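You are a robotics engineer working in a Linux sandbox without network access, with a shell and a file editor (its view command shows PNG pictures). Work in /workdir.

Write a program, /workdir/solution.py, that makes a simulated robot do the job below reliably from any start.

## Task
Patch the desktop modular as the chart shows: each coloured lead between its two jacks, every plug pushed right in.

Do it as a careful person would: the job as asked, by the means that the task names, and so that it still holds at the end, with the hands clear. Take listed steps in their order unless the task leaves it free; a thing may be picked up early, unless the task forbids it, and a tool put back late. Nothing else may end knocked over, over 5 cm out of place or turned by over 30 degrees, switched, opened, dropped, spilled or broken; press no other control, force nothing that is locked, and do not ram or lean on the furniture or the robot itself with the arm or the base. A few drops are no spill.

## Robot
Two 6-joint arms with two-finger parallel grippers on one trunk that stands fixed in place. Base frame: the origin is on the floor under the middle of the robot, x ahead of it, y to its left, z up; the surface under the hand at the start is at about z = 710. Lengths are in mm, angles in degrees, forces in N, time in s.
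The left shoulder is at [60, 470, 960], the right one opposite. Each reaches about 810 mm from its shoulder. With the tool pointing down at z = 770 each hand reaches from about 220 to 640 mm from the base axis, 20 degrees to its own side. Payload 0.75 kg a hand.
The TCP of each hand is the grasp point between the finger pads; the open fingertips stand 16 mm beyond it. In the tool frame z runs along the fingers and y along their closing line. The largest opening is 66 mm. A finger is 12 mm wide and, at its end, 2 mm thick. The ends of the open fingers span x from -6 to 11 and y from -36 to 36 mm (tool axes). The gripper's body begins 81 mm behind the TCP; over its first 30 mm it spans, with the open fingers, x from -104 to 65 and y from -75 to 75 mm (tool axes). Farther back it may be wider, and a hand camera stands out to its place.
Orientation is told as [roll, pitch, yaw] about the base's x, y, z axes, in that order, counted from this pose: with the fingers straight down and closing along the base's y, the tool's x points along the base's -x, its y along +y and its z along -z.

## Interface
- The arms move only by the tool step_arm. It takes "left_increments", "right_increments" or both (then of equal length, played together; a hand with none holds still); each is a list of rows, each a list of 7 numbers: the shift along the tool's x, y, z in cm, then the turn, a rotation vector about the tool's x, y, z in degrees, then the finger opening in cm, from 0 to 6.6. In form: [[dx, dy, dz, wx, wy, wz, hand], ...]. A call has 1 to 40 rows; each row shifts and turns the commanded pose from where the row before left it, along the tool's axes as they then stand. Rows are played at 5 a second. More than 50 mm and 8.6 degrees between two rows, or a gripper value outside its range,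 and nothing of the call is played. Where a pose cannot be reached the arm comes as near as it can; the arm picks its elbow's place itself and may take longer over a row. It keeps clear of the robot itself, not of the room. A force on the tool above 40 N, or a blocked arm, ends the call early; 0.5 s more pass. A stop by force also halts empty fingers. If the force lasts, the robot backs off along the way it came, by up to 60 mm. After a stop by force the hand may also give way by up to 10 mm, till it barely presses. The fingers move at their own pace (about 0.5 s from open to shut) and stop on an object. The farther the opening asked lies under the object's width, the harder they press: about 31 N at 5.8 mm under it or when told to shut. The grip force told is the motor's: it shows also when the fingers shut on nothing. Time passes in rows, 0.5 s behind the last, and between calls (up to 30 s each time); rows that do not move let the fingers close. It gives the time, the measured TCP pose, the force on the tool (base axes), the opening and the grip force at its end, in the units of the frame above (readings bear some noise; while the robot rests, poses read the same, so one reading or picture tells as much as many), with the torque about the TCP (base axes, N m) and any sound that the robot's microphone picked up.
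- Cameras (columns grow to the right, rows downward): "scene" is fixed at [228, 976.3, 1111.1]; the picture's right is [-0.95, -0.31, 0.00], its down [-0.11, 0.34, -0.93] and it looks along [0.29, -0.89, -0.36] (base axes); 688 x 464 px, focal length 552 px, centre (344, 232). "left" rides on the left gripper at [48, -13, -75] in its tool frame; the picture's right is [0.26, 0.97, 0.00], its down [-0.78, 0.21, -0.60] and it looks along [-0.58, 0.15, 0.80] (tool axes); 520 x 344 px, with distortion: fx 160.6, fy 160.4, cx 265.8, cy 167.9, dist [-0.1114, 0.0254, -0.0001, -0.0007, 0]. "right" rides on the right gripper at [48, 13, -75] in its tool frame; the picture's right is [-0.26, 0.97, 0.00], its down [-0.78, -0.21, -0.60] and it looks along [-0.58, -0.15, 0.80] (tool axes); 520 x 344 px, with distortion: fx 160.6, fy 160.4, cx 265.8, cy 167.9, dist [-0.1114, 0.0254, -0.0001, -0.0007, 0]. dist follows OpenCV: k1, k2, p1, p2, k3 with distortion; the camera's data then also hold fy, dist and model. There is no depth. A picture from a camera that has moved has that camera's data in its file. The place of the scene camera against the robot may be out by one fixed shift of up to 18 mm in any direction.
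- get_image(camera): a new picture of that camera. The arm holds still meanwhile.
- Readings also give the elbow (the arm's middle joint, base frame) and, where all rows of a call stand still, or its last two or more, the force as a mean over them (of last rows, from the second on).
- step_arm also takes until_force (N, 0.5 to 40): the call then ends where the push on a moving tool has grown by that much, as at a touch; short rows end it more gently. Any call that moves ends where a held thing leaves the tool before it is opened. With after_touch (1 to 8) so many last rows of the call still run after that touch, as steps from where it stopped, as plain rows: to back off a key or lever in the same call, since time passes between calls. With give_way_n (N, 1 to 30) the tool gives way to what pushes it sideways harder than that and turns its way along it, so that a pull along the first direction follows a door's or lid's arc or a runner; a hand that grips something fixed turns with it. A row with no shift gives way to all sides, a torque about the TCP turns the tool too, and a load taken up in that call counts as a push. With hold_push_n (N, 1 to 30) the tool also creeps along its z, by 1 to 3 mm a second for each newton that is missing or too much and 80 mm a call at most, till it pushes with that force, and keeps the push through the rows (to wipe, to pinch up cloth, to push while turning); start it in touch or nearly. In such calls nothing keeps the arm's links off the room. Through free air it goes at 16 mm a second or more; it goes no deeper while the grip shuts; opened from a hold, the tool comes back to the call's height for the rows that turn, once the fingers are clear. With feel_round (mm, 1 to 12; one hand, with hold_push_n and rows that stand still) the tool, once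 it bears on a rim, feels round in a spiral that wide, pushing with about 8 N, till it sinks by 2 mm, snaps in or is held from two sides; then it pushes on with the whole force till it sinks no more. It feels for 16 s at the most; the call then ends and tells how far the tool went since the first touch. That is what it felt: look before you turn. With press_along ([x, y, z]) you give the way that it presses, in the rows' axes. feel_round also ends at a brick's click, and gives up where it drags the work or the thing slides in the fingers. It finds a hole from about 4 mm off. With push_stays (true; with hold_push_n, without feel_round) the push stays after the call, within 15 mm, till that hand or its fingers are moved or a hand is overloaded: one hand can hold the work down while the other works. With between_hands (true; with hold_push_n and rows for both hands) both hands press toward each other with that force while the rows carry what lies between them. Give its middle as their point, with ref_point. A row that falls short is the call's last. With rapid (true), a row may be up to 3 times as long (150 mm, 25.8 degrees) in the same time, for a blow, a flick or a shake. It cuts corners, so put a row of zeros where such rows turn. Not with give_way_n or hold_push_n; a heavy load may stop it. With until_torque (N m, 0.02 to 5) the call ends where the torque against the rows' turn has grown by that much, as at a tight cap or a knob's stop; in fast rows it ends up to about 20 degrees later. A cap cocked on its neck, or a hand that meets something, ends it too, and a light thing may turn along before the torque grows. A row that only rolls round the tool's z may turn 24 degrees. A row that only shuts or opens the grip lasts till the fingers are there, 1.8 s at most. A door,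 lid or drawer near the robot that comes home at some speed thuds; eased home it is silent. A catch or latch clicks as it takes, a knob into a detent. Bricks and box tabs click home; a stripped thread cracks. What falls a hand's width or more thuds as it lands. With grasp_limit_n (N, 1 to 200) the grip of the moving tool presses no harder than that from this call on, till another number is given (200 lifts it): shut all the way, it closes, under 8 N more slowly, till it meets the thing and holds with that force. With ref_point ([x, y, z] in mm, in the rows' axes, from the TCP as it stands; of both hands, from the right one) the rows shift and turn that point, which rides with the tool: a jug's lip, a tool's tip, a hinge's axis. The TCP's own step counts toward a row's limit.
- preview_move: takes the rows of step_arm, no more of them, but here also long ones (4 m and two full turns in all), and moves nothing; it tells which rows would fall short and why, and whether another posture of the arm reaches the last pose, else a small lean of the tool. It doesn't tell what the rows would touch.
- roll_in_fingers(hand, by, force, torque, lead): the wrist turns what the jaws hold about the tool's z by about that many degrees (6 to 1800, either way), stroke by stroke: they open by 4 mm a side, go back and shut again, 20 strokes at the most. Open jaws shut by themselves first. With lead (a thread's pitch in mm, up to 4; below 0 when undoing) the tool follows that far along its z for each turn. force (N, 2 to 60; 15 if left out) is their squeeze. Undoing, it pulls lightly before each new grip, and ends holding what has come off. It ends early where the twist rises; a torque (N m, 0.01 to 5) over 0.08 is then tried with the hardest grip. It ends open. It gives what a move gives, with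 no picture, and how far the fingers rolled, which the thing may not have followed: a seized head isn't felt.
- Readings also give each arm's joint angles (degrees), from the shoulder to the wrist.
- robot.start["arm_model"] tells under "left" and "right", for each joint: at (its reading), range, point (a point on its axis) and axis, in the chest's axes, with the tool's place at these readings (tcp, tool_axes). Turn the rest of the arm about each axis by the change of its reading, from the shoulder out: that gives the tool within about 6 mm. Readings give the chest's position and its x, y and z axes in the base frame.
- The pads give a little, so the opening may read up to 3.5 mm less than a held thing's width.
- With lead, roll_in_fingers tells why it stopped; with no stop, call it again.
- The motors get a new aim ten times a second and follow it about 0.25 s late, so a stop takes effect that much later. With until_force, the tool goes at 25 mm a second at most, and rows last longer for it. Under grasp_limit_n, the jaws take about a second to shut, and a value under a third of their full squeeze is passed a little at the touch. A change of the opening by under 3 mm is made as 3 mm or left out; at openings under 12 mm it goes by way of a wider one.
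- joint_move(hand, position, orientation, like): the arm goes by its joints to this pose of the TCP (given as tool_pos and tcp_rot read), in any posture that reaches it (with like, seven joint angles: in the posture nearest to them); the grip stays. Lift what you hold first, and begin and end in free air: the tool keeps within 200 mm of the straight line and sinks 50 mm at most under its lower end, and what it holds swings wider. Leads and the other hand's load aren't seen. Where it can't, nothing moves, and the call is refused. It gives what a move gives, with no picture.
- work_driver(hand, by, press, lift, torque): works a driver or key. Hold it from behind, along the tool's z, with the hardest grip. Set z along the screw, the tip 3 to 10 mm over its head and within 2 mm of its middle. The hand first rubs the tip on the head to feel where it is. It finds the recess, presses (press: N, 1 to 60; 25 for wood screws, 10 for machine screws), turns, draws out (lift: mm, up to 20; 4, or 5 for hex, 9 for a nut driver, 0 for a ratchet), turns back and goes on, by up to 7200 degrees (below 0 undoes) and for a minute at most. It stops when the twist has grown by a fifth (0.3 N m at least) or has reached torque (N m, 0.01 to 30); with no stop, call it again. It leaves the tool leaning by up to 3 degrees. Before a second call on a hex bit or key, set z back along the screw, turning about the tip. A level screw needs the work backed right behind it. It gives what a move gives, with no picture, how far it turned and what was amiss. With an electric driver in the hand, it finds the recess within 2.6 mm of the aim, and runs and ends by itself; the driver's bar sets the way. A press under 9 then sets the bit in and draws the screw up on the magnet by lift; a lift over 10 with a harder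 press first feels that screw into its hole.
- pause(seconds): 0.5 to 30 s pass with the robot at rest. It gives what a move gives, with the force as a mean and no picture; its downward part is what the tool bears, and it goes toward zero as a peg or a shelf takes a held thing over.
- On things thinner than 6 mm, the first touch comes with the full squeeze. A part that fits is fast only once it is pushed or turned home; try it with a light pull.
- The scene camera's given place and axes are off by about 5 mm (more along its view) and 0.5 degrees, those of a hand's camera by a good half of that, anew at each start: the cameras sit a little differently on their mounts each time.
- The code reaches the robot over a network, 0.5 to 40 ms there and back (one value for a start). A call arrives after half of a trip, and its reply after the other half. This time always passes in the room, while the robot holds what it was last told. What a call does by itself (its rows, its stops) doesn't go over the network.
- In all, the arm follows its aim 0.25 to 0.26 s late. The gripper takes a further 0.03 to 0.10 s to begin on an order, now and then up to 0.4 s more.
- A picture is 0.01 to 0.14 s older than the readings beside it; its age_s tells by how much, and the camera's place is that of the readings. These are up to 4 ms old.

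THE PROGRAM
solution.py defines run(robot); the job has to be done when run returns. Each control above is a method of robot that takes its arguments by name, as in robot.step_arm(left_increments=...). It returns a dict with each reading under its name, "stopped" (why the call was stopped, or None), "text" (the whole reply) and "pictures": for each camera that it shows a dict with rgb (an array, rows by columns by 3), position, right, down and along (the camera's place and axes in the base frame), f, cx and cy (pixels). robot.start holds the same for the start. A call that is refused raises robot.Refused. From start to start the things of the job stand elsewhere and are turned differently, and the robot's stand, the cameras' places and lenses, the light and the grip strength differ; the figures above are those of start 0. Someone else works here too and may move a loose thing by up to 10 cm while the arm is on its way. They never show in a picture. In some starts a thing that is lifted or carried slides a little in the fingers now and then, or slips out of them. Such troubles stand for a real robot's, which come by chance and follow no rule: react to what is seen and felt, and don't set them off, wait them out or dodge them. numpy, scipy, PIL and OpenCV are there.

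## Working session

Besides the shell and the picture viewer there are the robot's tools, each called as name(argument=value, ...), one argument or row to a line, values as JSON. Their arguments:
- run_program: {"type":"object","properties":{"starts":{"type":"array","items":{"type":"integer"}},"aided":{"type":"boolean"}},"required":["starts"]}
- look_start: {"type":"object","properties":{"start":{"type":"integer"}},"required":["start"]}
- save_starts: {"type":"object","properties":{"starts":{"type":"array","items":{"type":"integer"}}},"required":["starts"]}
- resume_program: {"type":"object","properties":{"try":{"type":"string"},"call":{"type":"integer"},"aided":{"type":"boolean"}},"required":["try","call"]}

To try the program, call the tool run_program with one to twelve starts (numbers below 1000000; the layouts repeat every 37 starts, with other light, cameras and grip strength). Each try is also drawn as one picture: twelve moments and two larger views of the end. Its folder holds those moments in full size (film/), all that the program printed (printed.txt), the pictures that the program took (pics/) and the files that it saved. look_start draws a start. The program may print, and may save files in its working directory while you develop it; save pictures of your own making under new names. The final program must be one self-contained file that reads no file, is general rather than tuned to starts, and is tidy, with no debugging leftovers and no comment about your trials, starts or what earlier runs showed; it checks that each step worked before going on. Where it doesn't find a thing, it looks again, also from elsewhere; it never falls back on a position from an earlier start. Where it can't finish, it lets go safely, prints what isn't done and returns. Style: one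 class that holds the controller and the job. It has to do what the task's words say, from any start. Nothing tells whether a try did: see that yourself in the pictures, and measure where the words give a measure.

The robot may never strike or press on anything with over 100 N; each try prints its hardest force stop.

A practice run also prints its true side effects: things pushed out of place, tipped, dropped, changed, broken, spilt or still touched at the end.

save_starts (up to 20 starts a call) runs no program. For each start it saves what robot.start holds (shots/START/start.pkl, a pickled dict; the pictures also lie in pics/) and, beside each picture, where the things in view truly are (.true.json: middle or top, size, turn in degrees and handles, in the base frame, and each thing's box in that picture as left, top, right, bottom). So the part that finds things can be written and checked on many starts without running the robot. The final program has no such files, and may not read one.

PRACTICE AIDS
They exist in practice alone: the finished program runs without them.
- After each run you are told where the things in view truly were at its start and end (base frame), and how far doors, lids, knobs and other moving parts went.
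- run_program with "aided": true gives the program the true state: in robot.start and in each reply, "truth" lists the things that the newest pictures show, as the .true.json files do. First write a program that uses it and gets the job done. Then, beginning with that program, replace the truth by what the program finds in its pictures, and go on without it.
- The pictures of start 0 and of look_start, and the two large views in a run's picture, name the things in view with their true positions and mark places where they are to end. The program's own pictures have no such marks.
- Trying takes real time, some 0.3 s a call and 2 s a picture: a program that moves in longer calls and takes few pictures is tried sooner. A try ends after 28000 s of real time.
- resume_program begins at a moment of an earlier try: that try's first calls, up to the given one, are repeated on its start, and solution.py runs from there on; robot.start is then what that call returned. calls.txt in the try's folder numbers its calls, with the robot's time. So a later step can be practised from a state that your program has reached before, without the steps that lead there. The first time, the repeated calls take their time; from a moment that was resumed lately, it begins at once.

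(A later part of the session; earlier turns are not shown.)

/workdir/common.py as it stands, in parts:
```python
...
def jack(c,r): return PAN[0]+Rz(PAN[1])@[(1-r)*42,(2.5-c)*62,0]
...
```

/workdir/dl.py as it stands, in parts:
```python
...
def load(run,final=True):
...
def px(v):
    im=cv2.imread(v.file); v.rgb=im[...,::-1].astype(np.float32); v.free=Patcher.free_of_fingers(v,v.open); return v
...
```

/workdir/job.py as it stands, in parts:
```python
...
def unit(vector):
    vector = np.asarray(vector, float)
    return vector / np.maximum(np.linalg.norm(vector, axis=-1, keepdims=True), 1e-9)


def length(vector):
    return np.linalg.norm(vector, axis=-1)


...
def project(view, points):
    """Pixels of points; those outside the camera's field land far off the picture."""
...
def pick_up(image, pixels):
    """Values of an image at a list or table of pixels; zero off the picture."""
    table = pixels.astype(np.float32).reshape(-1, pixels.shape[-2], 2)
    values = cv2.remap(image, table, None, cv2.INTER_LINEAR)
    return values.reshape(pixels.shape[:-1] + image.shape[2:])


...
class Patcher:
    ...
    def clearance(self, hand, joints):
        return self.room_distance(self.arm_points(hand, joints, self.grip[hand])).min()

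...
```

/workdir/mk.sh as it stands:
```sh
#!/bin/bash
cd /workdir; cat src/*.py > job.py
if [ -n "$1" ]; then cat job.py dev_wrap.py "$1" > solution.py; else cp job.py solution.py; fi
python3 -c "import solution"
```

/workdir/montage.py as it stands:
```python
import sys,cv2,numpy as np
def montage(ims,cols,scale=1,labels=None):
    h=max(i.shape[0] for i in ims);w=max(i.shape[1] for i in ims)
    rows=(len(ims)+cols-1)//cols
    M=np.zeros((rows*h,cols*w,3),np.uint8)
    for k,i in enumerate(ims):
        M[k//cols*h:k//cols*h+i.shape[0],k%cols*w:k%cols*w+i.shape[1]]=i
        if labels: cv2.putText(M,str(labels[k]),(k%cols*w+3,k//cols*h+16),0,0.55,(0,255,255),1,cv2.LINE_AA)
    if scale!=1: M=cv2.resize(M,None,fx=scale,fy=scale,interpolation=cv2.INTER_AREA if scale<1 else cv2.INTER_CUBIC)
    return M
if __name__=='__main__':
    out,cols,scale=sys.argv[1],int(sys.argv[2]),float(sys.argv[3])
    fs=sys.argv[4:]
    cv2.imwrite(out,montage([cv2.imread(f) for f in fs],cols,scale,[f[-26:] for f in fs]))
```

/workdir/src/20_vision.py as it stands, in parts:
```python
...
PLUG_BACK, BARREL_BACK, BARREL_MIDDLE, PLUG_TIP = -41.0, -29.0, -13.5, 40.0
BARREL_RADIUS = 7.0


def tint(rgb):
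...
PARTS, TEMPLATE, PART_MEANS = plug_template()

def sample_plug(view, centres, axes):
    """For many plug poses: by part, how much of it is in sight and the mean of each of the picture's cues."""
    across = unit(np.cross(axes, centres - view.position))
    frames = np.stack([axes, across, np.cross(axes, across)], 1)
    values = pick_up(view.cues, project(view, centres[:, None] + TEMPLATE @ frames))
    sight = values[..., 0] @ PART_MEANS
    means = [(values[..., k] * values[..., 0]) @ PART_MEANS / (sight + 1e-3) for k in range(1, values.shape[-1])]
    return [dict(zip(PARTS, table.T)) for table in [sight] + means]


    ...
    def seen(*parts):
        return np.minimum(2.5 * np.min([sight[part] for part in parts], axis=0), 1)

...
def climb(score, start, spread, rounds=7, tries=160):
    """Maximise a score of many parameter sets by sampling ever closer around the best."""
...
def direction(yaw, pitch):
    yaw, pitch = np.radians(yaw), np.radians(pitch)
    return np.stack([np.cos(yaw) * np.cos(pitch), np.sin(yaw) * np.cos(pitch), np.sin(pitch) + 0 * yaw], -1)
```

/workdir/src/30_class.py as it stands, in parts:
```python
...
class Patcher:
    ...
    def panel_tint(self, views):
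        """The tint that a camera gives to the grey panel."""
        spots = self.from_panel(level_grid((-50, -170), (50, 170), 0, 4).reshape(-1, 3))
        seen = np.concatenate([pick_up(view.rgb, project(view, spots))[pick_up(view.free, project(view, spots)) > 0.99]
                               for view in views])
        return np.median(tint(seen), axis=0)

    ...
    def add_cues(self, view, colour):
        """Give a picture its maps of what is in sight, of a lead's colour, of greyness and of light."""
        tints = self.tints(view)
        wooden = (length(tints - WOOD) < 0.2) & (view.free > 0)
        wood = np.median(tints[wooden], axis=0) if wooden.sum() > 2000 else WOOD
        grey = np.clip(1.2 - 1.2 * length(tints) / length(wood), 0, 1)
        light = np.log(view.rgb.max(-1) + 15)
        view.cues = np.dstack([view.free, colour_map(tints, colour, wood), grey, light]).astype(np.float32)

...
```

run_program(
  starts=[0],
  aided=true,
)

```text
start 0: the program ran to its end; ended at 188 s after 197 calls; force stops 0; side effects: none; picture: runs/015_start0/film.png
truly, at the start (base frame, mm): blue patch lead middle [465.0, 554.0, 713.0]; blue patch plug middle [608.0, 513.0, 717.0], turned -114.0 degrees; blue patch plug middle [591.0, 476.0, 717.0], turned -114.0 degrees; orange patch lead middle [545.0, 336.0, 713.0]; orange patch plug middle [674.0, 366.0, 717.0], turned -63.0 degrees; orange patch plug middle [692.0, 330.0, 717.0], turned -63.0 degrees; yellow patch lead middle [448.0, 278.0, 713.0]; yellow patch plug middle [580.0, 308.0, 717.0], turned -66.0 degrees; yellow patch plug middle [597.0, 272.0, 717.0], turned -65.0 degrees; purple patch lead middle [427.0, -234.0, 713.0]; purple patch plug middle [567.0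, -187.0, 717.0], turned -79.0 degrees; purple patch plug middle [575.0, -226.0, 717.0], turned -79.0 degrees; green patch lead middle [550.0, -201.0, 715.0]; green patch plug middle [690.0, -226.0, 717.0], turned -101.0 degrees; red patch lead middle [461.0, -348.0, 713.0]; red patch plug middle [604.0, -385.0, 717.0], turned -112.0 degrees
truly, at the end (base frame, mm): blue patch lead middle [447.0, 306.0, 759.0]; blue patch plug middle [596.0, 438.0, 717.0], turned 129.0 degrees; blue patch plug middle [402.0, 213.0, 754.0], turned 112.0 degrees; orange patch lead middle [545.0, 336.0, 713.0]; orange patch plug middle [674.0, 366.0, 717.0], turned -63.0 degrees; orange patch plug middle [692.0, 330.0, 717.0], turned -63.0 degrees; yellow patch lead middle [448.0, 278.0, 713.0]; yellow patch plug middle [580.0, 308.0, 717.0], turned -66.0 degrees; yellow patch plug middle [597.0, 272.0, 717.0], turned -65.0 degrees; purple patch lead middle [427.0, -234.0, 713.0]; purple patch plug middle [567.0, -187.0, 717.0], turned -79.0 degrees; purple patch plug middle [575.0, -226.0, 717.0], turned -79.0 degrees; green patch lead middle [550.0, -201.0, 715.0]; green patch plug middle [697.0, -187.0, 717.0], turned -101.0 degrees; green patch plug middle [690.0, -226.0, 717.0], turned -101.0 degrees; red patch lead middle [461.0, -348.0, 713.0]
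.9  2.5  0.1] [ 52.8  28.8 109.7 -74.6  35.6 114.2]
  servo 3 [-0.6  1.3 -0.1] [0.1 0.2 0. ] [-1.6  2.6  2.3] [ 53.   30.5 109.6 -77.7  35.3 118.1]
0 [-0.4 -4.5 -7.3] [-2.9  2.8  9.2] []
2 [ -0.5  -5.4 -10.4] [-2.   0.3 10.1] []
4 [ -2.2  -5.8 -15. ] [-3.1  0.1  8.7] []
6 [ -3.   -6.1 -19.3] [-2.1 -1.1  8.8] []
8 [ -4.8  -6.2 -24.5] [-3.6  1.4  8.4] []
10 [ -4.8  -6.6 -27. ] [-1.2 -2.1  7.9] []
12 [ -6.5  -6.3 -32.9] [-2.4  0.3  8.9] []
14 [ -7.1  -6.  -36.9] [-1.9 -0.2  7.9] []
16 [ -7.5  -5.9 -41. ] [-2.5 -0.6  7.5] []
18 [ -7.9  -5.8 -45. ] [-2.   1.   8.8] []
20 [ -7.7  -5.7 -47. ] [-1.5  1.8 11.4] []
22 [ -6.9  -6.  -47.1] [-3.8  2.9 16.5] []
24 [ -6.5  -6.2 -47. ] [-6.5  4.  22.5] []
26 [ -6.2  -6.3 -47. ] [-6.1  3.7 23.2] []
28 [ -5.8  -6.5 -47.1] [-9.3  6.7 31.4] []
[(array([584.3, 395.4, 717.6]), np.float64(281.8477843416421), 1.7817904533509634), (array([635.9, 472.5, 717.6]), np.float64(16.30373938943098), 1.7445177136683987)]
[array([-14.5,  49.6,  80. ,  51.3,  64.8,  58.3]), array([ -14.5,   49.6,   80. , -128.7,  -64.8, -121.7])] [np.float64(50.50000000000034), np.float64(50.50000000000034)]
  servo 3 [-1.1 -0.3  0.9] [-0.1 -0.1 -0.1] [-6.5 -2.1 -0.1] [-14.4  49.9  79.5  51.2  64.9  58.6]
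[583.8 395.9 717.6] [581.  409.  717.6 282.2   0. ] 1.8198226222656348 [[634.0, 465.0, 717.0], [582.0, 389.0, 718.0]]
  servo 3 [0.9 0.1 1. ] [ 0.2 -0.1  0. ] [-10.4  -2.6   3.7] [-10.5  53.7  79.4  54.8  60.3  57.2]
  servo 0 [ 2.2  0.6 -1.1] [ 0.3 -0.5  0.4] [-8.7 -0.6  5.6] [-10.5  55.2  78.7  54.8  60.3  56.8]
down [-2.5 -0.5  3.7] [-8.8 -1.7  5.1]
down [-1.7 -0.4 -1. ] [-8.8 -1.7  6.4]
down [-1.5 -0.2 -3.5] [-10.3  -0.9   8.1]
open 11.9
in hand [43.1  0.  51.6] [70.2 -0.4 71.2]
[array([ 51.7,   9.7, 125.5, -71.3,  35.9, 109.3]), array([ 51.7,   9.7, 125.5, 108.7, -35.9, -70.7])]
refused it found no way there; nothing moved
refused it found no way there; nothing moved
  servo 3 [ 2.2 -1.7  2.3] [-0.3 -0.3 -0.1] [-2.7  3.7  2.9] [ 51.9  16.1 127.2 -81.7  34.2 122.2]
  servo 3 [ 0.1 -0.8  2.1] [-0.4 -0.2  0.1] [ 2.4 -2.7 -2.2] [ 51.7  19.6 127.2 -87.2  33.6 128.4]
  servo 2 [-0.1 -0.6 -0.6] [ 0.1 -0.  -0.1] [ 0.1 -1.7  4.3] [ 51.7  21.3 127.4 -90.7  33.6 132.8]
0 [ -0.7  -0.5 -12.2] [-2.5  2.1  9.4] []
2 [  0.   -0.8 -15. ] [0.  0.9 8.3] []
4 [  0.3  -0.8 -16.6] [-2.4  2.  12.1] []
6 [  1.1  -0.6 -19.6] [-3.7  1.8 15.5] []
8 [  1.3  -0.6 -23.4] [-2.9  2.9 14.8] []
10 [  1.5  -0.5 -26.2] [ 0.   1.1 13. ] []
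12 [  1.6  -0.6 -29.6] [-3.7  3.8 18.5] ['snap']
```

```bash
cd /workdir && head -12 runs/015_start0/printed.txt; python3 - <<'E'
from dl import *
b,V=load('runs/015_start0'); W=[v for v in V if v.tag in('B','held')]; print(len(W))
ims=[cv2.resize(cv2.imread(v.file)[:250,90:440],None,fx=1.0,fy=1.0) for v in W]
while len(ims)%4: ims.append(ims[0]*0)
cv2.imwrite('v/a.png',np.vstack([np.hstack(ims[i:i+4]) for i in range(0,len(ims),4)]))
E
```

```text
[400.   63.3 744.6  -2.2] [-0.   0.   0.  -1.8 -0.6  1.7 -1.3 -0.1  1.7 -0.  -0.1 -0.1] 41
[(array([592.8, 482. , 717.6]), np.float64(336.862683663672), 1.6116537219669964), (array([608.1, 518.9, 717.6]), np.float64(336.88100239362456), 1.5500082251604639)]
[array([-14.9,  32.7, 118.3, 108.3,  27.3,  40.7]), array([ -14.9,   32.7,  118.3,  -71.7,  -27.3, -139.3])] [np.float64(50.5), np.float64(50.5)]
  servo 1 [0.7 0.4 2.5] [ 0.1 -0.3 -0.3] [1.5 1.  2.6] [-14.8  33.  118.3 108.7  27.1  40.6]
[592.5 483.  717.6] [580.1 488.3 717.6 337.    0. ] 1.7889936270407985 [[608.0, 513.0, 717.0], [591.0, 476.0, 717.0]]
  servo 3 [-0.1 -0.2  0.3] [-0.   0.2 -0. ] [-4.8 -0.5  5.8] [-11.8  40.8 110.5 113.2  26.1  38.4]
  servo 0 [ 0.3  1.  -1. ] [-0.   0.1 -0.1] [-5.9 -0.2  5.9] [-11.7  42.5 110.  115.7  26.4  35.8]
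down [-0.6 -1.2  2.5] [-5.7 -0.6  6.2]
down [-0.2 -1.3 -1.8] [-4.7 -1.2  6.1]
down [ 0.4 -1.2 -3.6] [-8.1 -0.5  9.5]
open 12.4
in hand [41.6  0.  49.7] [70.5 -0.5 70.9]
18
```

View /workdir/v/a.png

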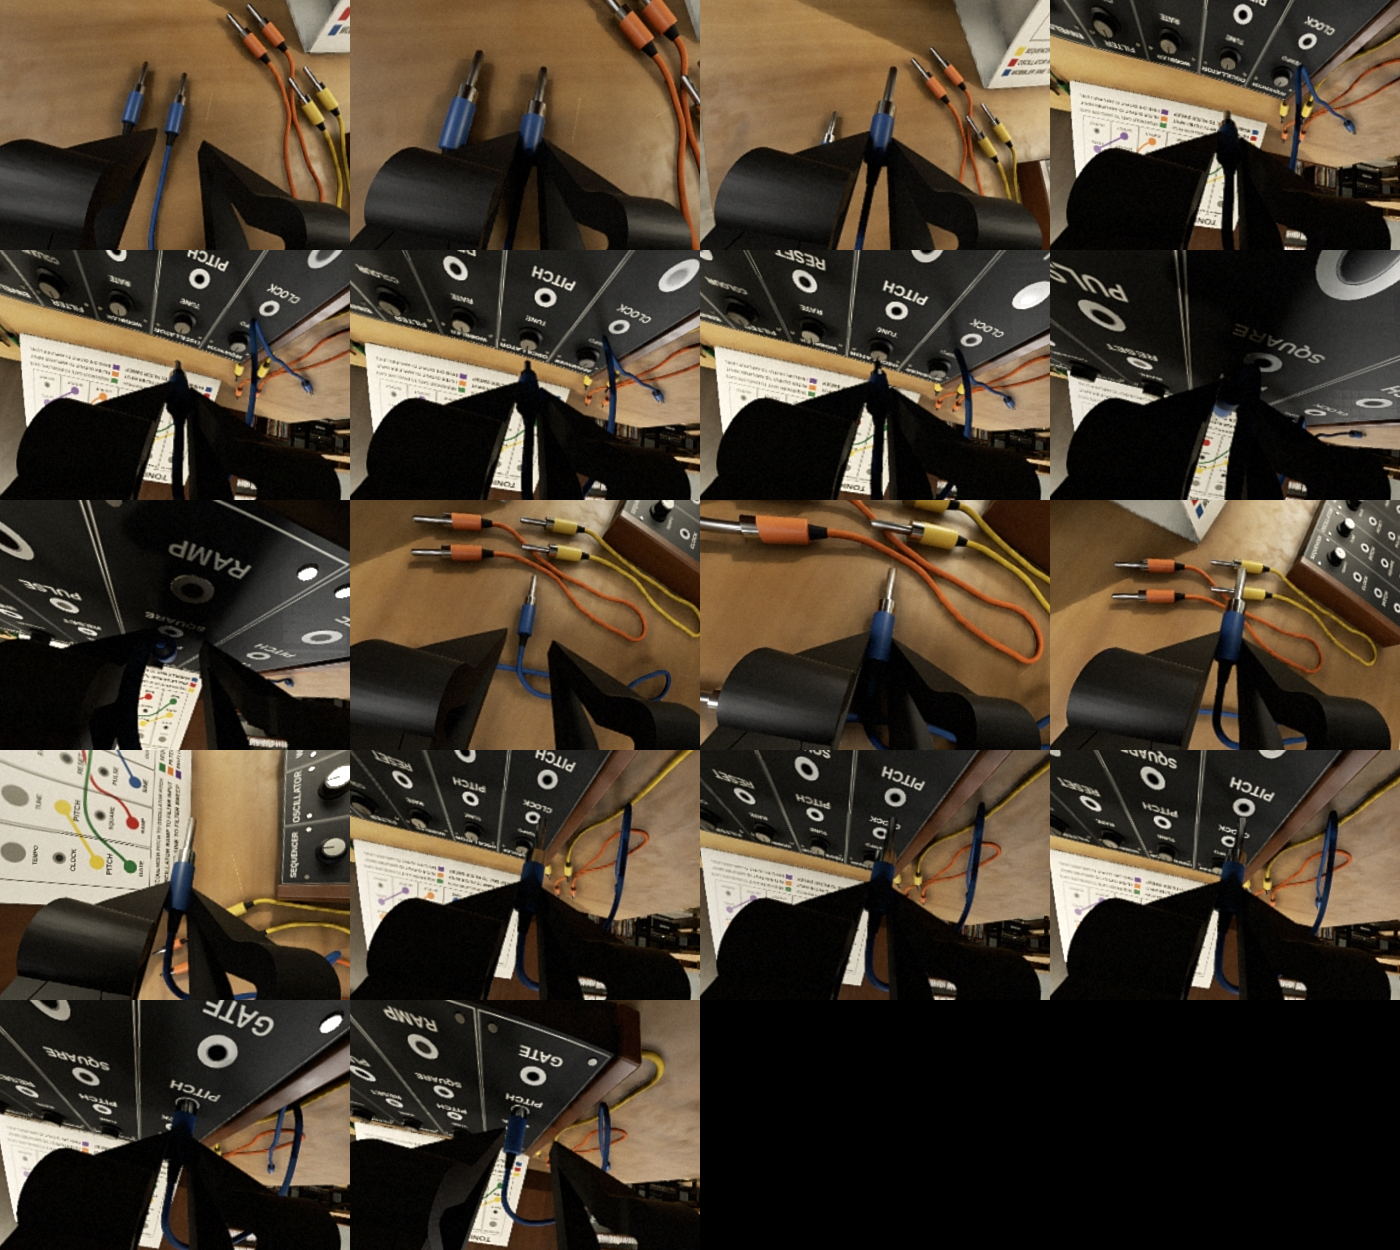

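```bash
cd /workdir && sed -n 42,100p runs/015_start0/calls.txt | tr '\n' ';' | cut -c1-1200; ls runs/015_start0/film; python3 - <<'E'
from dl import *
b,V=load('runs/015_start0')
for n,name,r in b.calls:
    if 60<n<82: print(n,name,r['left_tool_pos'],r['left_joint angles'],r['left_ft_force'],r['left_opening'],r['left_finger_force'])
for v in V:
    if v.tag=='held': print(v.n,[(t['centre'],t.get('tilt'),t['yaw']) for t in v.truth if t['name']=='blue patch plug'])
E
```

```text
42 45.8 s joint_move;43 47.4 s joint_move;44 49.0 s joint_move;45 50.1 s pause;46 50.1 s get_image;47 51.2 s step_arm;48 52.9 s joint_move;49 54.7 s joint_move;50 55.6 s step_arm;51 56.7 s pause;52 56.7 s get_image;53 57.8 s step_arm;54 58.7 s step_arm;55 59.6 s step_arm;56 60.5 s step_arm;57 61.4 s step_arm;58 62.3 s step_arm;59 63.2 s step_arm;60 64.7 s step_arm;61 65.8 s pause;62 65.8 s get_image;63 67.2 s step_arm;64 68.2 s pause;65 68.3 s get_image;66 70.0 s joint_move;67 71.7 s joint_move;68 73.4 s joint_move;69 74.5 s pause;70 75.6 s pause;71 75.6 s get_image;72 76.5 s step_arm;73 77.4 s step_arm;74 78.5 s pause;75 78.5 s get_image;76 79.4 s step_arm;77 80.3 s step_arm;78 81.2 s step_arm;79 82.1 s step_arm;80 83.2 s pause;81 83.2 s get_image;82 84.1 s step_arm;83 85.0 s step_arm;84 86.0 s step_arm;85 87.0 s pause;86 87.0 s get_image;87 88.6 s step_arm;88 89.5 s step_arm;89 90.4 s step_arm;90 91.3 s step_arm;91 92.2 s step_arm;92 93.1 s step_arm;93 94.0 s step_arm;94 94.9 s step_arm;95 95.8 s step_arm;96 96.7 s step_arm;97 97.6 s step_arm;98 98.5 s step_arm;99 99.4 s step_arm;100 100.3 s step_arm;
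00_0s.png
01_16s.png
02_27s.png
03_44s.png
04_61s.png
05_77s.png
06_89s.png
07_105s.png
08_125s.png
09_147s.png
10_163s.png
11_188s.png
61 pause [571.5, 490.3, 725.5] [-11.3, 44.5, 0.0, 109.1, 119.0, 27.6, 32.4] [-6.6, -1.0, 5.6] 12.4 30.9
63 step_arm [572.5, 489.4, 813.6] [-11.3, 30.4, 0.0, 111.1, 92.5, 24.1, 61.8] [7.6, 1.1, -7.9] 12.4 31.2
64 pause [572.1, 489.4, 813.5] [-11.3, 30.3, 0.0, 111.1, 92.2, 24.1, 61.9] [7.8, 2.0, -7.4] 12.4 30.8
66 joint_move [490.2, 329.4, 784.4] [9.9, 29.0, 0.0, 110.8, 41.4, 29.2, 74.0] [1.6, -0.6, -7.4] 12.4 31.1
67 joint_move [440.8, 270.3, 793.0] [30.4, 25.9, 0.0, 109.9, -10.3, 34.1, 86.3] [2.7, 1.3, -8.5] 12.4 31.1
68 joint_move [432.5, 162.2, 868.2] [52.8, 22.4, 0.0, 108.9, -61.0, 39.2, 98.6] [2.0, -3.2, -7.1] 11.9 31.2
69 pause [432.8, 162.0, 868.7] [52.8, 22.4, 0.0, 108.9, -61.0, 39.2, 98.6] [0.1, 0.3, -5.9] 11.9 31.1
70 pause [433.1, 161.7, 868.9] [52.8, 22.4, 0.0, 108.8, -61.0, 39.2, 98.6] [1.1, -0.1, -5.7] 11.9 31.0
72 step_arm [441.1, 155.1, 862.2] [52.8, 24.3, 0.0, 109.1, -69.1, 37.4, 107.7] [-0.1, -1.5, 3.4] 11.9 31.2
73 step_arm [437.3, 158.3, 846.4] [52.9, 25.9, 0.0, 109.7, -69.5, 37.1, 108.6] [0.1, -0.4, 4.3] 11.9 30.7
74 pause [437.2, 158.4, 846.2] [52.9, 25.9, 0.0, 109.7, -69.6, 37.1, 108.6] [1.2, -1.8, 4.6] 11.9 31.1
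76 step_arm [436.4, 157.6, 826.5] [53.1, 28.7, 0.0, 109.9, -73.3, 36.2, 113.4] [0.8, -1.3, 4.4] 11.9 30.8
77 step_arm [436.1, 157.6, 825.1] [53.1, 28.8, 0.0, 109.9, -73.4, 36.1, 113.6] [-0.9, 4.0, 4.0] 11.9 31.0
78 step_arm [435.9, 157.7, 824.9] [53.1, 28.8, 0.0, 109.9, -73.2, 36.1, 113.0] [-2.1, 2.4, -0.1] 11.9 30.9
79 step_arm [438.2, 158.8, 826.0] [52.8, 28.8, 0.0, 109.7, -72.8, 36.2, 112.5] [-1.9, 2.5, 0.1] 11.9 31.3
80 pause [438.5, 158.6, 826.3] [52.8, 28.8, 0.0, 109.6, -73.0, 36.2, 112.7] [-0.6, 2.1, 0.6] 11.9 31.2
62 [([608.0, 513.0, 717.0], 90, -114.0), ([592.0, 473.0, 717.0], 90, -114.0)]
65 [([609.0, 515.0, 716.0], 90, -114.0), ([593.0, 474.0, 805.0], 89, -114.0)]
71 [([579.0, 414.0, 718.0], 85, 65.0), ([448.0, 155.0, 849.0], 41, 71.0)]
75 [([578.0, 414.0, 717.0], 88, 139.0), ([452.0, 150.0, 826.0], 42, 72.0)]
81 [([577.0, 415.0, 717.0], 89, 146.0), ([453.0, 150.0, 806.0], 42, 72.0)]
86 [([576.0, 415.0, 717.0], 89, 147.0), ([452.0, 148.0, 795.0], 42, 72.0)]
119 [([581.0, 414.0, 718.0], 82, 34.0), ([449.0, 144.0, 756.0], 97, 91.0)]
125 [([569.0, 413.0, 717.0], 88, 140.0), ([415.0, 153.0, 753.0], 81, 91.0)]
149 [([634.0, 465.0, 717.0], 90, -75.0), ([581.0, 389.0, 717.0], 87, -167.0)]
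152 [([632.0, 471.0, 717.0], 90, -79.0), ([582.0, 390.0, 801.0], 86, -167.0)]
158 [([651.0, 487.0, 717.0], 90, -55.0), ([584.0, 245.0, 855.0], 74, 174.0)]
164 [([598.0, 437.0, 717.0], 90, -50.0), ([400.0, 215.0, 821.0], 3, 112.0)]
170 [([598.0, 437.0, 717.0], 90, -50.0), ([402.0, 215.0, 801.0], 3, 112.0)]
174 [([597.0, 437.0, 717.0], 90, -50.0), ([402.0, 215.0, 792.0], 3, 112.0)]
190 [([596.0, 438.0, 717.0], 90, 129.0), ([402.0, 213.0, 754.0], 1, 112.0)]
196 [([596.0, 438.0, 717.0], 90, 129.0), ([402.0, 213.0, 754.0], 1, 112.0)]
```

View /workdir/runs/015_start0/film.png

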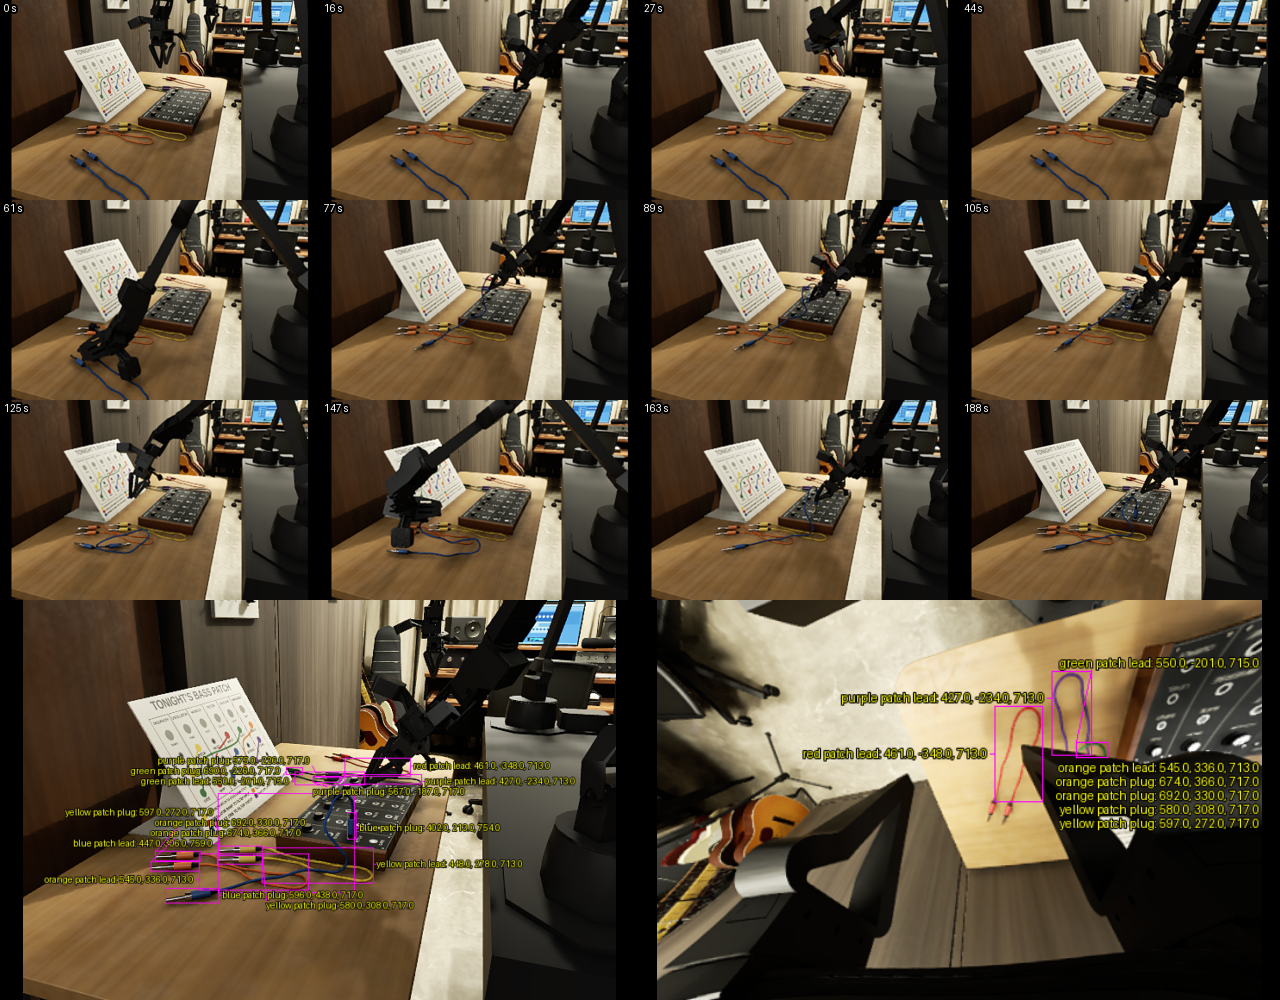

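```bash
cd /workdir
python3 - <<'E'
from dl import *
b,V=load('runs/015_start0'); W=[v for v in V if v.n in (149,152,158,164,170,174,190,196)]
ims=[cv2.resize((255*(cv2.imread(v.file)[50:170,245:320]/255)**0.55).astype(np.uint8),None,fx=2.4,fy=2.4,interpolation=cv2.INTER_CUBIC) for v in W]
cv2.imwrite('v/a.png',np.hstack(ims))
import json
c=json.load(open('start0/pics/000_scene.json')); 
for z in (833,):
  for u,v in ((535,137),(534,300),(533,400)):
    r=np.array(c['along'])+(u-c['cx'])/c['f']*np.array(c['right'])+(v-c['cy'])/c['f']*np.array(c['down']); p=np.array(c['position']); print(p+r*(z-p[2])/r[2])
E
```

```text
[ 195.49 -501.42  833.  ]
[196.3  417.49 833.  ]
[196.74 591.43 833.  ]
```

View /workdir/v/a.png

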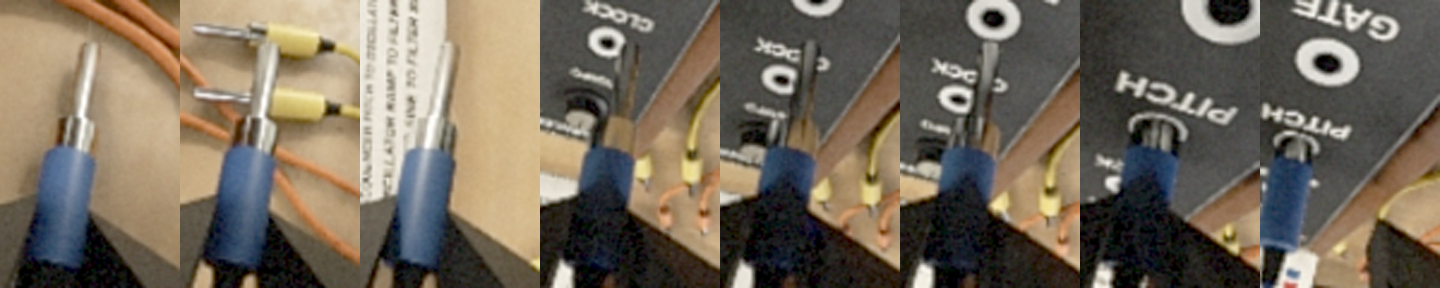

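```bash
cd /workdir && python3 - <<'E'
s=open('src/20_vision.py').read()
a=s.index("def sample_plug")
s=s[:a]+'''def plug_outline():
    """Pairs of points just inside and just outside a plug's edges, with their weights."""
    pairs = []
    for along, radius, weight in ((np.linspace(-12, 0, 5), 7.0, 0.25), ((5, 7.5, 10), 5.5, 0.1),
                                  (np.linspace(18, 35, 6), 3.2, 0.25)):
        pairs += [((s, side * (radius - 0.6), 0), (s, side * (radius + 0.6), 0), weight / 2 / len(along))
                  for s in along for side in (-1, 1)]
    for s, radius, weight in ((2, 7.0, 0.2), (12, 5.5, 0.05), (38.5, 2.6, 0.15)):
        pairs += [((s - 0.8, x * radius, radius * np.sqrt(1 - x * x)), (s + 0.8, x * radius, radius * np.sqrt(1 - x * x)),
                   weight / 5) for x in np.linspace(-0.6, 0.6, 5)]
    return [np.array(column, float) for column in zip(*pairs)]


INSIDE, OUTSIDE, EDGE_WEIGHTS = plug_outline()
PAINTED = np.array([(s, x, np.sqrt(49 - x * x)) for s in np.linspace(-27, 0.5, 12) for x in (-3.5, 0, 3.5)])
UNPAINTED = np.array([(s, x, 6) for s in (4, 6, 8) for x in (-3, 0, 3)] + [(s, 0, 1) for s in (-38, -40)]
                     + [(s, x, 0) for s in (-9, -4) for x in (-8.5, 8.5)], float)


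def on_plugs(view, centres, axes, points):
    """Pixels of points given as (along, across, toward the camera), for many plug poses."""
    across = unit(np.cross(axes, centres - view.position))
    return project(view, centres[:, None] + points @ np.stack([axes, across, np.cross(axes, across)], 1))


def near_plug_evidence(view, centres, axes):
    """For a plug close to the camera: how well its barrel's colour and its edges are seen."""
    paint = [pick_up(view.cues[..., 1], on_plugs(view, centres, axes, points)).mean(1) for points in (PAINTED, UNPAINTED)]
    inside, outside = (pick_up(view.logs, on_plugs(view, centres, axes, points)) for points in (INSIDE, OUTSIDE))
    return paint[0] - paint[1], np.tanh(length(inside - outside) / 0.6) @ EDGE_WEIGHTS


'''+s[a:]
s=s.replace('''    across = unit(np.cross(axes, centres - view.position))
    frames = np.stack([axes, across, np.cross(axes, across)], 1)
    values = pick_up(view.cues, project(view, centres[:, None] + TEMPLATE @ frames))
''','''    values = pick_up(view.cues, on_plugs(view, centres, axes, TEMPLATE))
''')
s+='''

def hold_axes(axis, outward, tilt):
    """Tool axes for holding a plug from the outward side, with the hand leaning toward its cable by a tilt."""
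    sin, cos = np.sin(np.radians(tilt)), np.cos(np.radians(tilt))
    x, z = cos * axis + sin * outward, sin * axis - cos * outward
    return np.column_stack([x, np.cross(z, x), z])


def make_hold(tilt, standing):
    """How a plug lies in the tool's frame when it is taken off the desk, or out of a jack."""
    reach = 8.0 if standing else 16 - (6.5 - 6 * np.sin(np.radians(tilt))) / np.cos(np.radians(tilt))
    pad, axis = np.array([0.0, 0.0, reach]), direction(0.0, tilt)
    return SimpleNamespace(pad=pad, axis=axis, centre=pad - GRIP_AT * axis, values=np.array([tilt, 0.0, 0, 0, 0]))
'''
s=s.replace("BARREL_RADIUS = 7.0\n","BARREL_RADIUS = 7.0\nGRIP_AT = -19.0\n")
open('src/20_vision.py','w').write(s)
s=open('src/30_class.py').read()
s=s.replace('''        view.cues = np.dstack(''','''        view.logs = np.log(cv2.GaussianBlur(view.rgb, (0, 0), 0.5) + 12)
        view.cues = np.dstack(''')
s+='''

    def fit_hold(self, views, hold):
        """Measure how a plug lies in the fingers: its tilt, slide, depth, side shift and skew."""
        def poses(values):
            axes = direction(values[:, 4], values[:, 0])
            inward = direction(0.0, values[:, 0] + 90)
            pads = hold.pad + values[:, 2:3] * inward + values[:, 3:4] * [0, 1, 0]
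            return pads + (values[:, 1:2] - GRIP_AT) * axes, axes

        def evidence(values):
            centres, axes = poses(values)
            return np.mean([near_plug_evidence(view, centres @ view.tool[1].T + view.tool[0], axes @ view.tool[1].T)
                            for view in views], axis=0)

        def score(values):
            paint, edges = evidence(values)
            moved = np.log1p(((values[:, :2] - hold.values[:2]) / (3, 3)) ** 2).sum(1)
            return 0.7 * paint + edges - 0.012 * moved - 0.01 * np.sum((values[:, 2:] / (1.5, 2, 2)) ** 2, axis=1)

        grid = np.array(list(itertools.product(hold.values[0] + np.arange(-42, 43, 3), np.arange(-18, 13, 1.5), (0,),
                                               (-1.5, 0, 1.5), (0,))))
        starts = [hold.values, grid[score(grid).argmax()]]
        values = max((climb(score, start, (2.5, 1.5, 1, 1, 1), 9) for start in starts), key=lambda found: found[1])[0]
        (centre,), (axis,) = poses(values[None])
        paint, edges = evidence(values[None])[:, 0]
        return SimpleNamespace(pad=hold.pad, axis=axis, centre=centre, values=values, paint=paint, edges=edges)
'''
open('src/30_class.py','w').write(s)
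E
./mk.sh dev_h1.py; cat > t_hold.py <<'E'
from dl import *
def draw_hold(v,h,box=(40,170,235,325),z=2.0):
    im=cv2.resize((255*(cv2.imread(v.file)[box[0]:box[1],box[2]:box[3]]/255)**0.55).astype(np.uint8),None,fx=z,fy=z,interpolation=cv2.INTER_CUBIC)
    for p in on_plugs(v,(v.tool[1]@h.centre+v.tool[0])[None],(v.tool[1]@h.axis)[None],(INSIDE+OUTSIDE)/2)[0]:
        q=((p-[box[2],box[0]]+.5)*z-.5).round().astype(int)
        if 0<=q[0]<im.shape[1] and 0<=q[1]<im.shape[0]: im[q[1],q[0]]=(0,0,255)
    return im
if __name__=='__main__':
  b,V=load('runs/015_start0'); b.white={h:b.panel_tint([px(v) for v in V if v.hand==h and v.tag=='cal']) for h in ['left']}
  ims=[]
  for v in V:
    if v.n in (62,65,71,81,149,152,158,164,170,174,190):
        px(v); b.add_cues(v,'blue'); h=b.fit_hold([v],make_hold(45,False)); c=v.tool[1]@h.centre+v.tool[0]; ax=v.tool[1]@h.axis
        t=min([t for t in v.truth if t['name']=='blue patch plug'],key=lambda t:length(c-t['centre']))
        print(v.n,h.values,round(h.paint,2),round(h.edges,2),'tip',h.centre+40*h.axis,'err',c-t['centre'],'tilt',round(np.degrees(np.arccos(-ax[2])),1),t['tilt'])
        if v.n in (62,71,149,158,164,174): ims.append(draw_hold(v,h,(50,160,250,315),3.5))
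  cv2.imwrite('v/a.png',np.hstack(ims))
E
python3 t_hold.py
```

```text
62 [43.39 -1.45  0.29  0.42  0.04] 0.79 0.73 tip [41.62  0.45 52.55] err [ 1.16  5.98 -2.62] tilt 91.8 90
65 [43.11 -0.93  1.13  0.25  0.49] 0.9 0.78 tip [41.62  0.62 53.32] err [ 1.91  5.72 -3.71] tilt 91.2 89
71 [89.21  6.8  -0.73  0.43  0.05] 0.64 0.71 tip [ 1.64  0.43 78.59] err [13.35  5.25 -6.69] tilt 42.5 41
81 [89.68  9.26 -0.77  1.45  0.19] 0.75 0.79 tip [ 1.15  1.46 81.06] err [15.63  6.97 -7.77] tilt 44.5 42
149 [44.95  0.25  0.89  1.15 -1.27] 0.95 0.67 tip [41.3   0.22 55.3 ] err [ 1.59  5.18 -3.69] tilt 90.5 87
152 [45.46  0.03  0.45  1.03 -1.8 ] 0.94 0.77 tip [41.06 -0.27 55.2 ] err [ 1.4   6.29 -3.52] tilt 89.4 86
158 [44.73  0.69  0.4   1.9  -1.63] 0.96 0.74 tip [42.1   0.69 55.1 ] err [ 4.89  6.7  -3.02] tilt 77.4 74
164 [38.58  1.33  0.9   0.35  1.14] 0.72 0.79 tip [46.59  1.29 51.14] err [ 5.6   5.3  -0.98] tilt 6.7 3
170 [43.35  1.46  0.24  1.09  0.08] 0.67 0.79 tip [43.8   1.16 54.49] err [ 6.6   4.95 -1.04] tilt 1.9 3
174 [42.77  1.06  0.3   0.86  0.06] 0.67 0.82 tip [43.89  0.91 53.82] err [ 6.39  4.86 -1.2 ] tilt 2.3 3
190 [50.93  2.43  0.04  1.49  0.94] 0.64 0.67 tip [38.68  2.13 60.52] err [10.21  6.39 -2.34] tilt 7.0 1
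```

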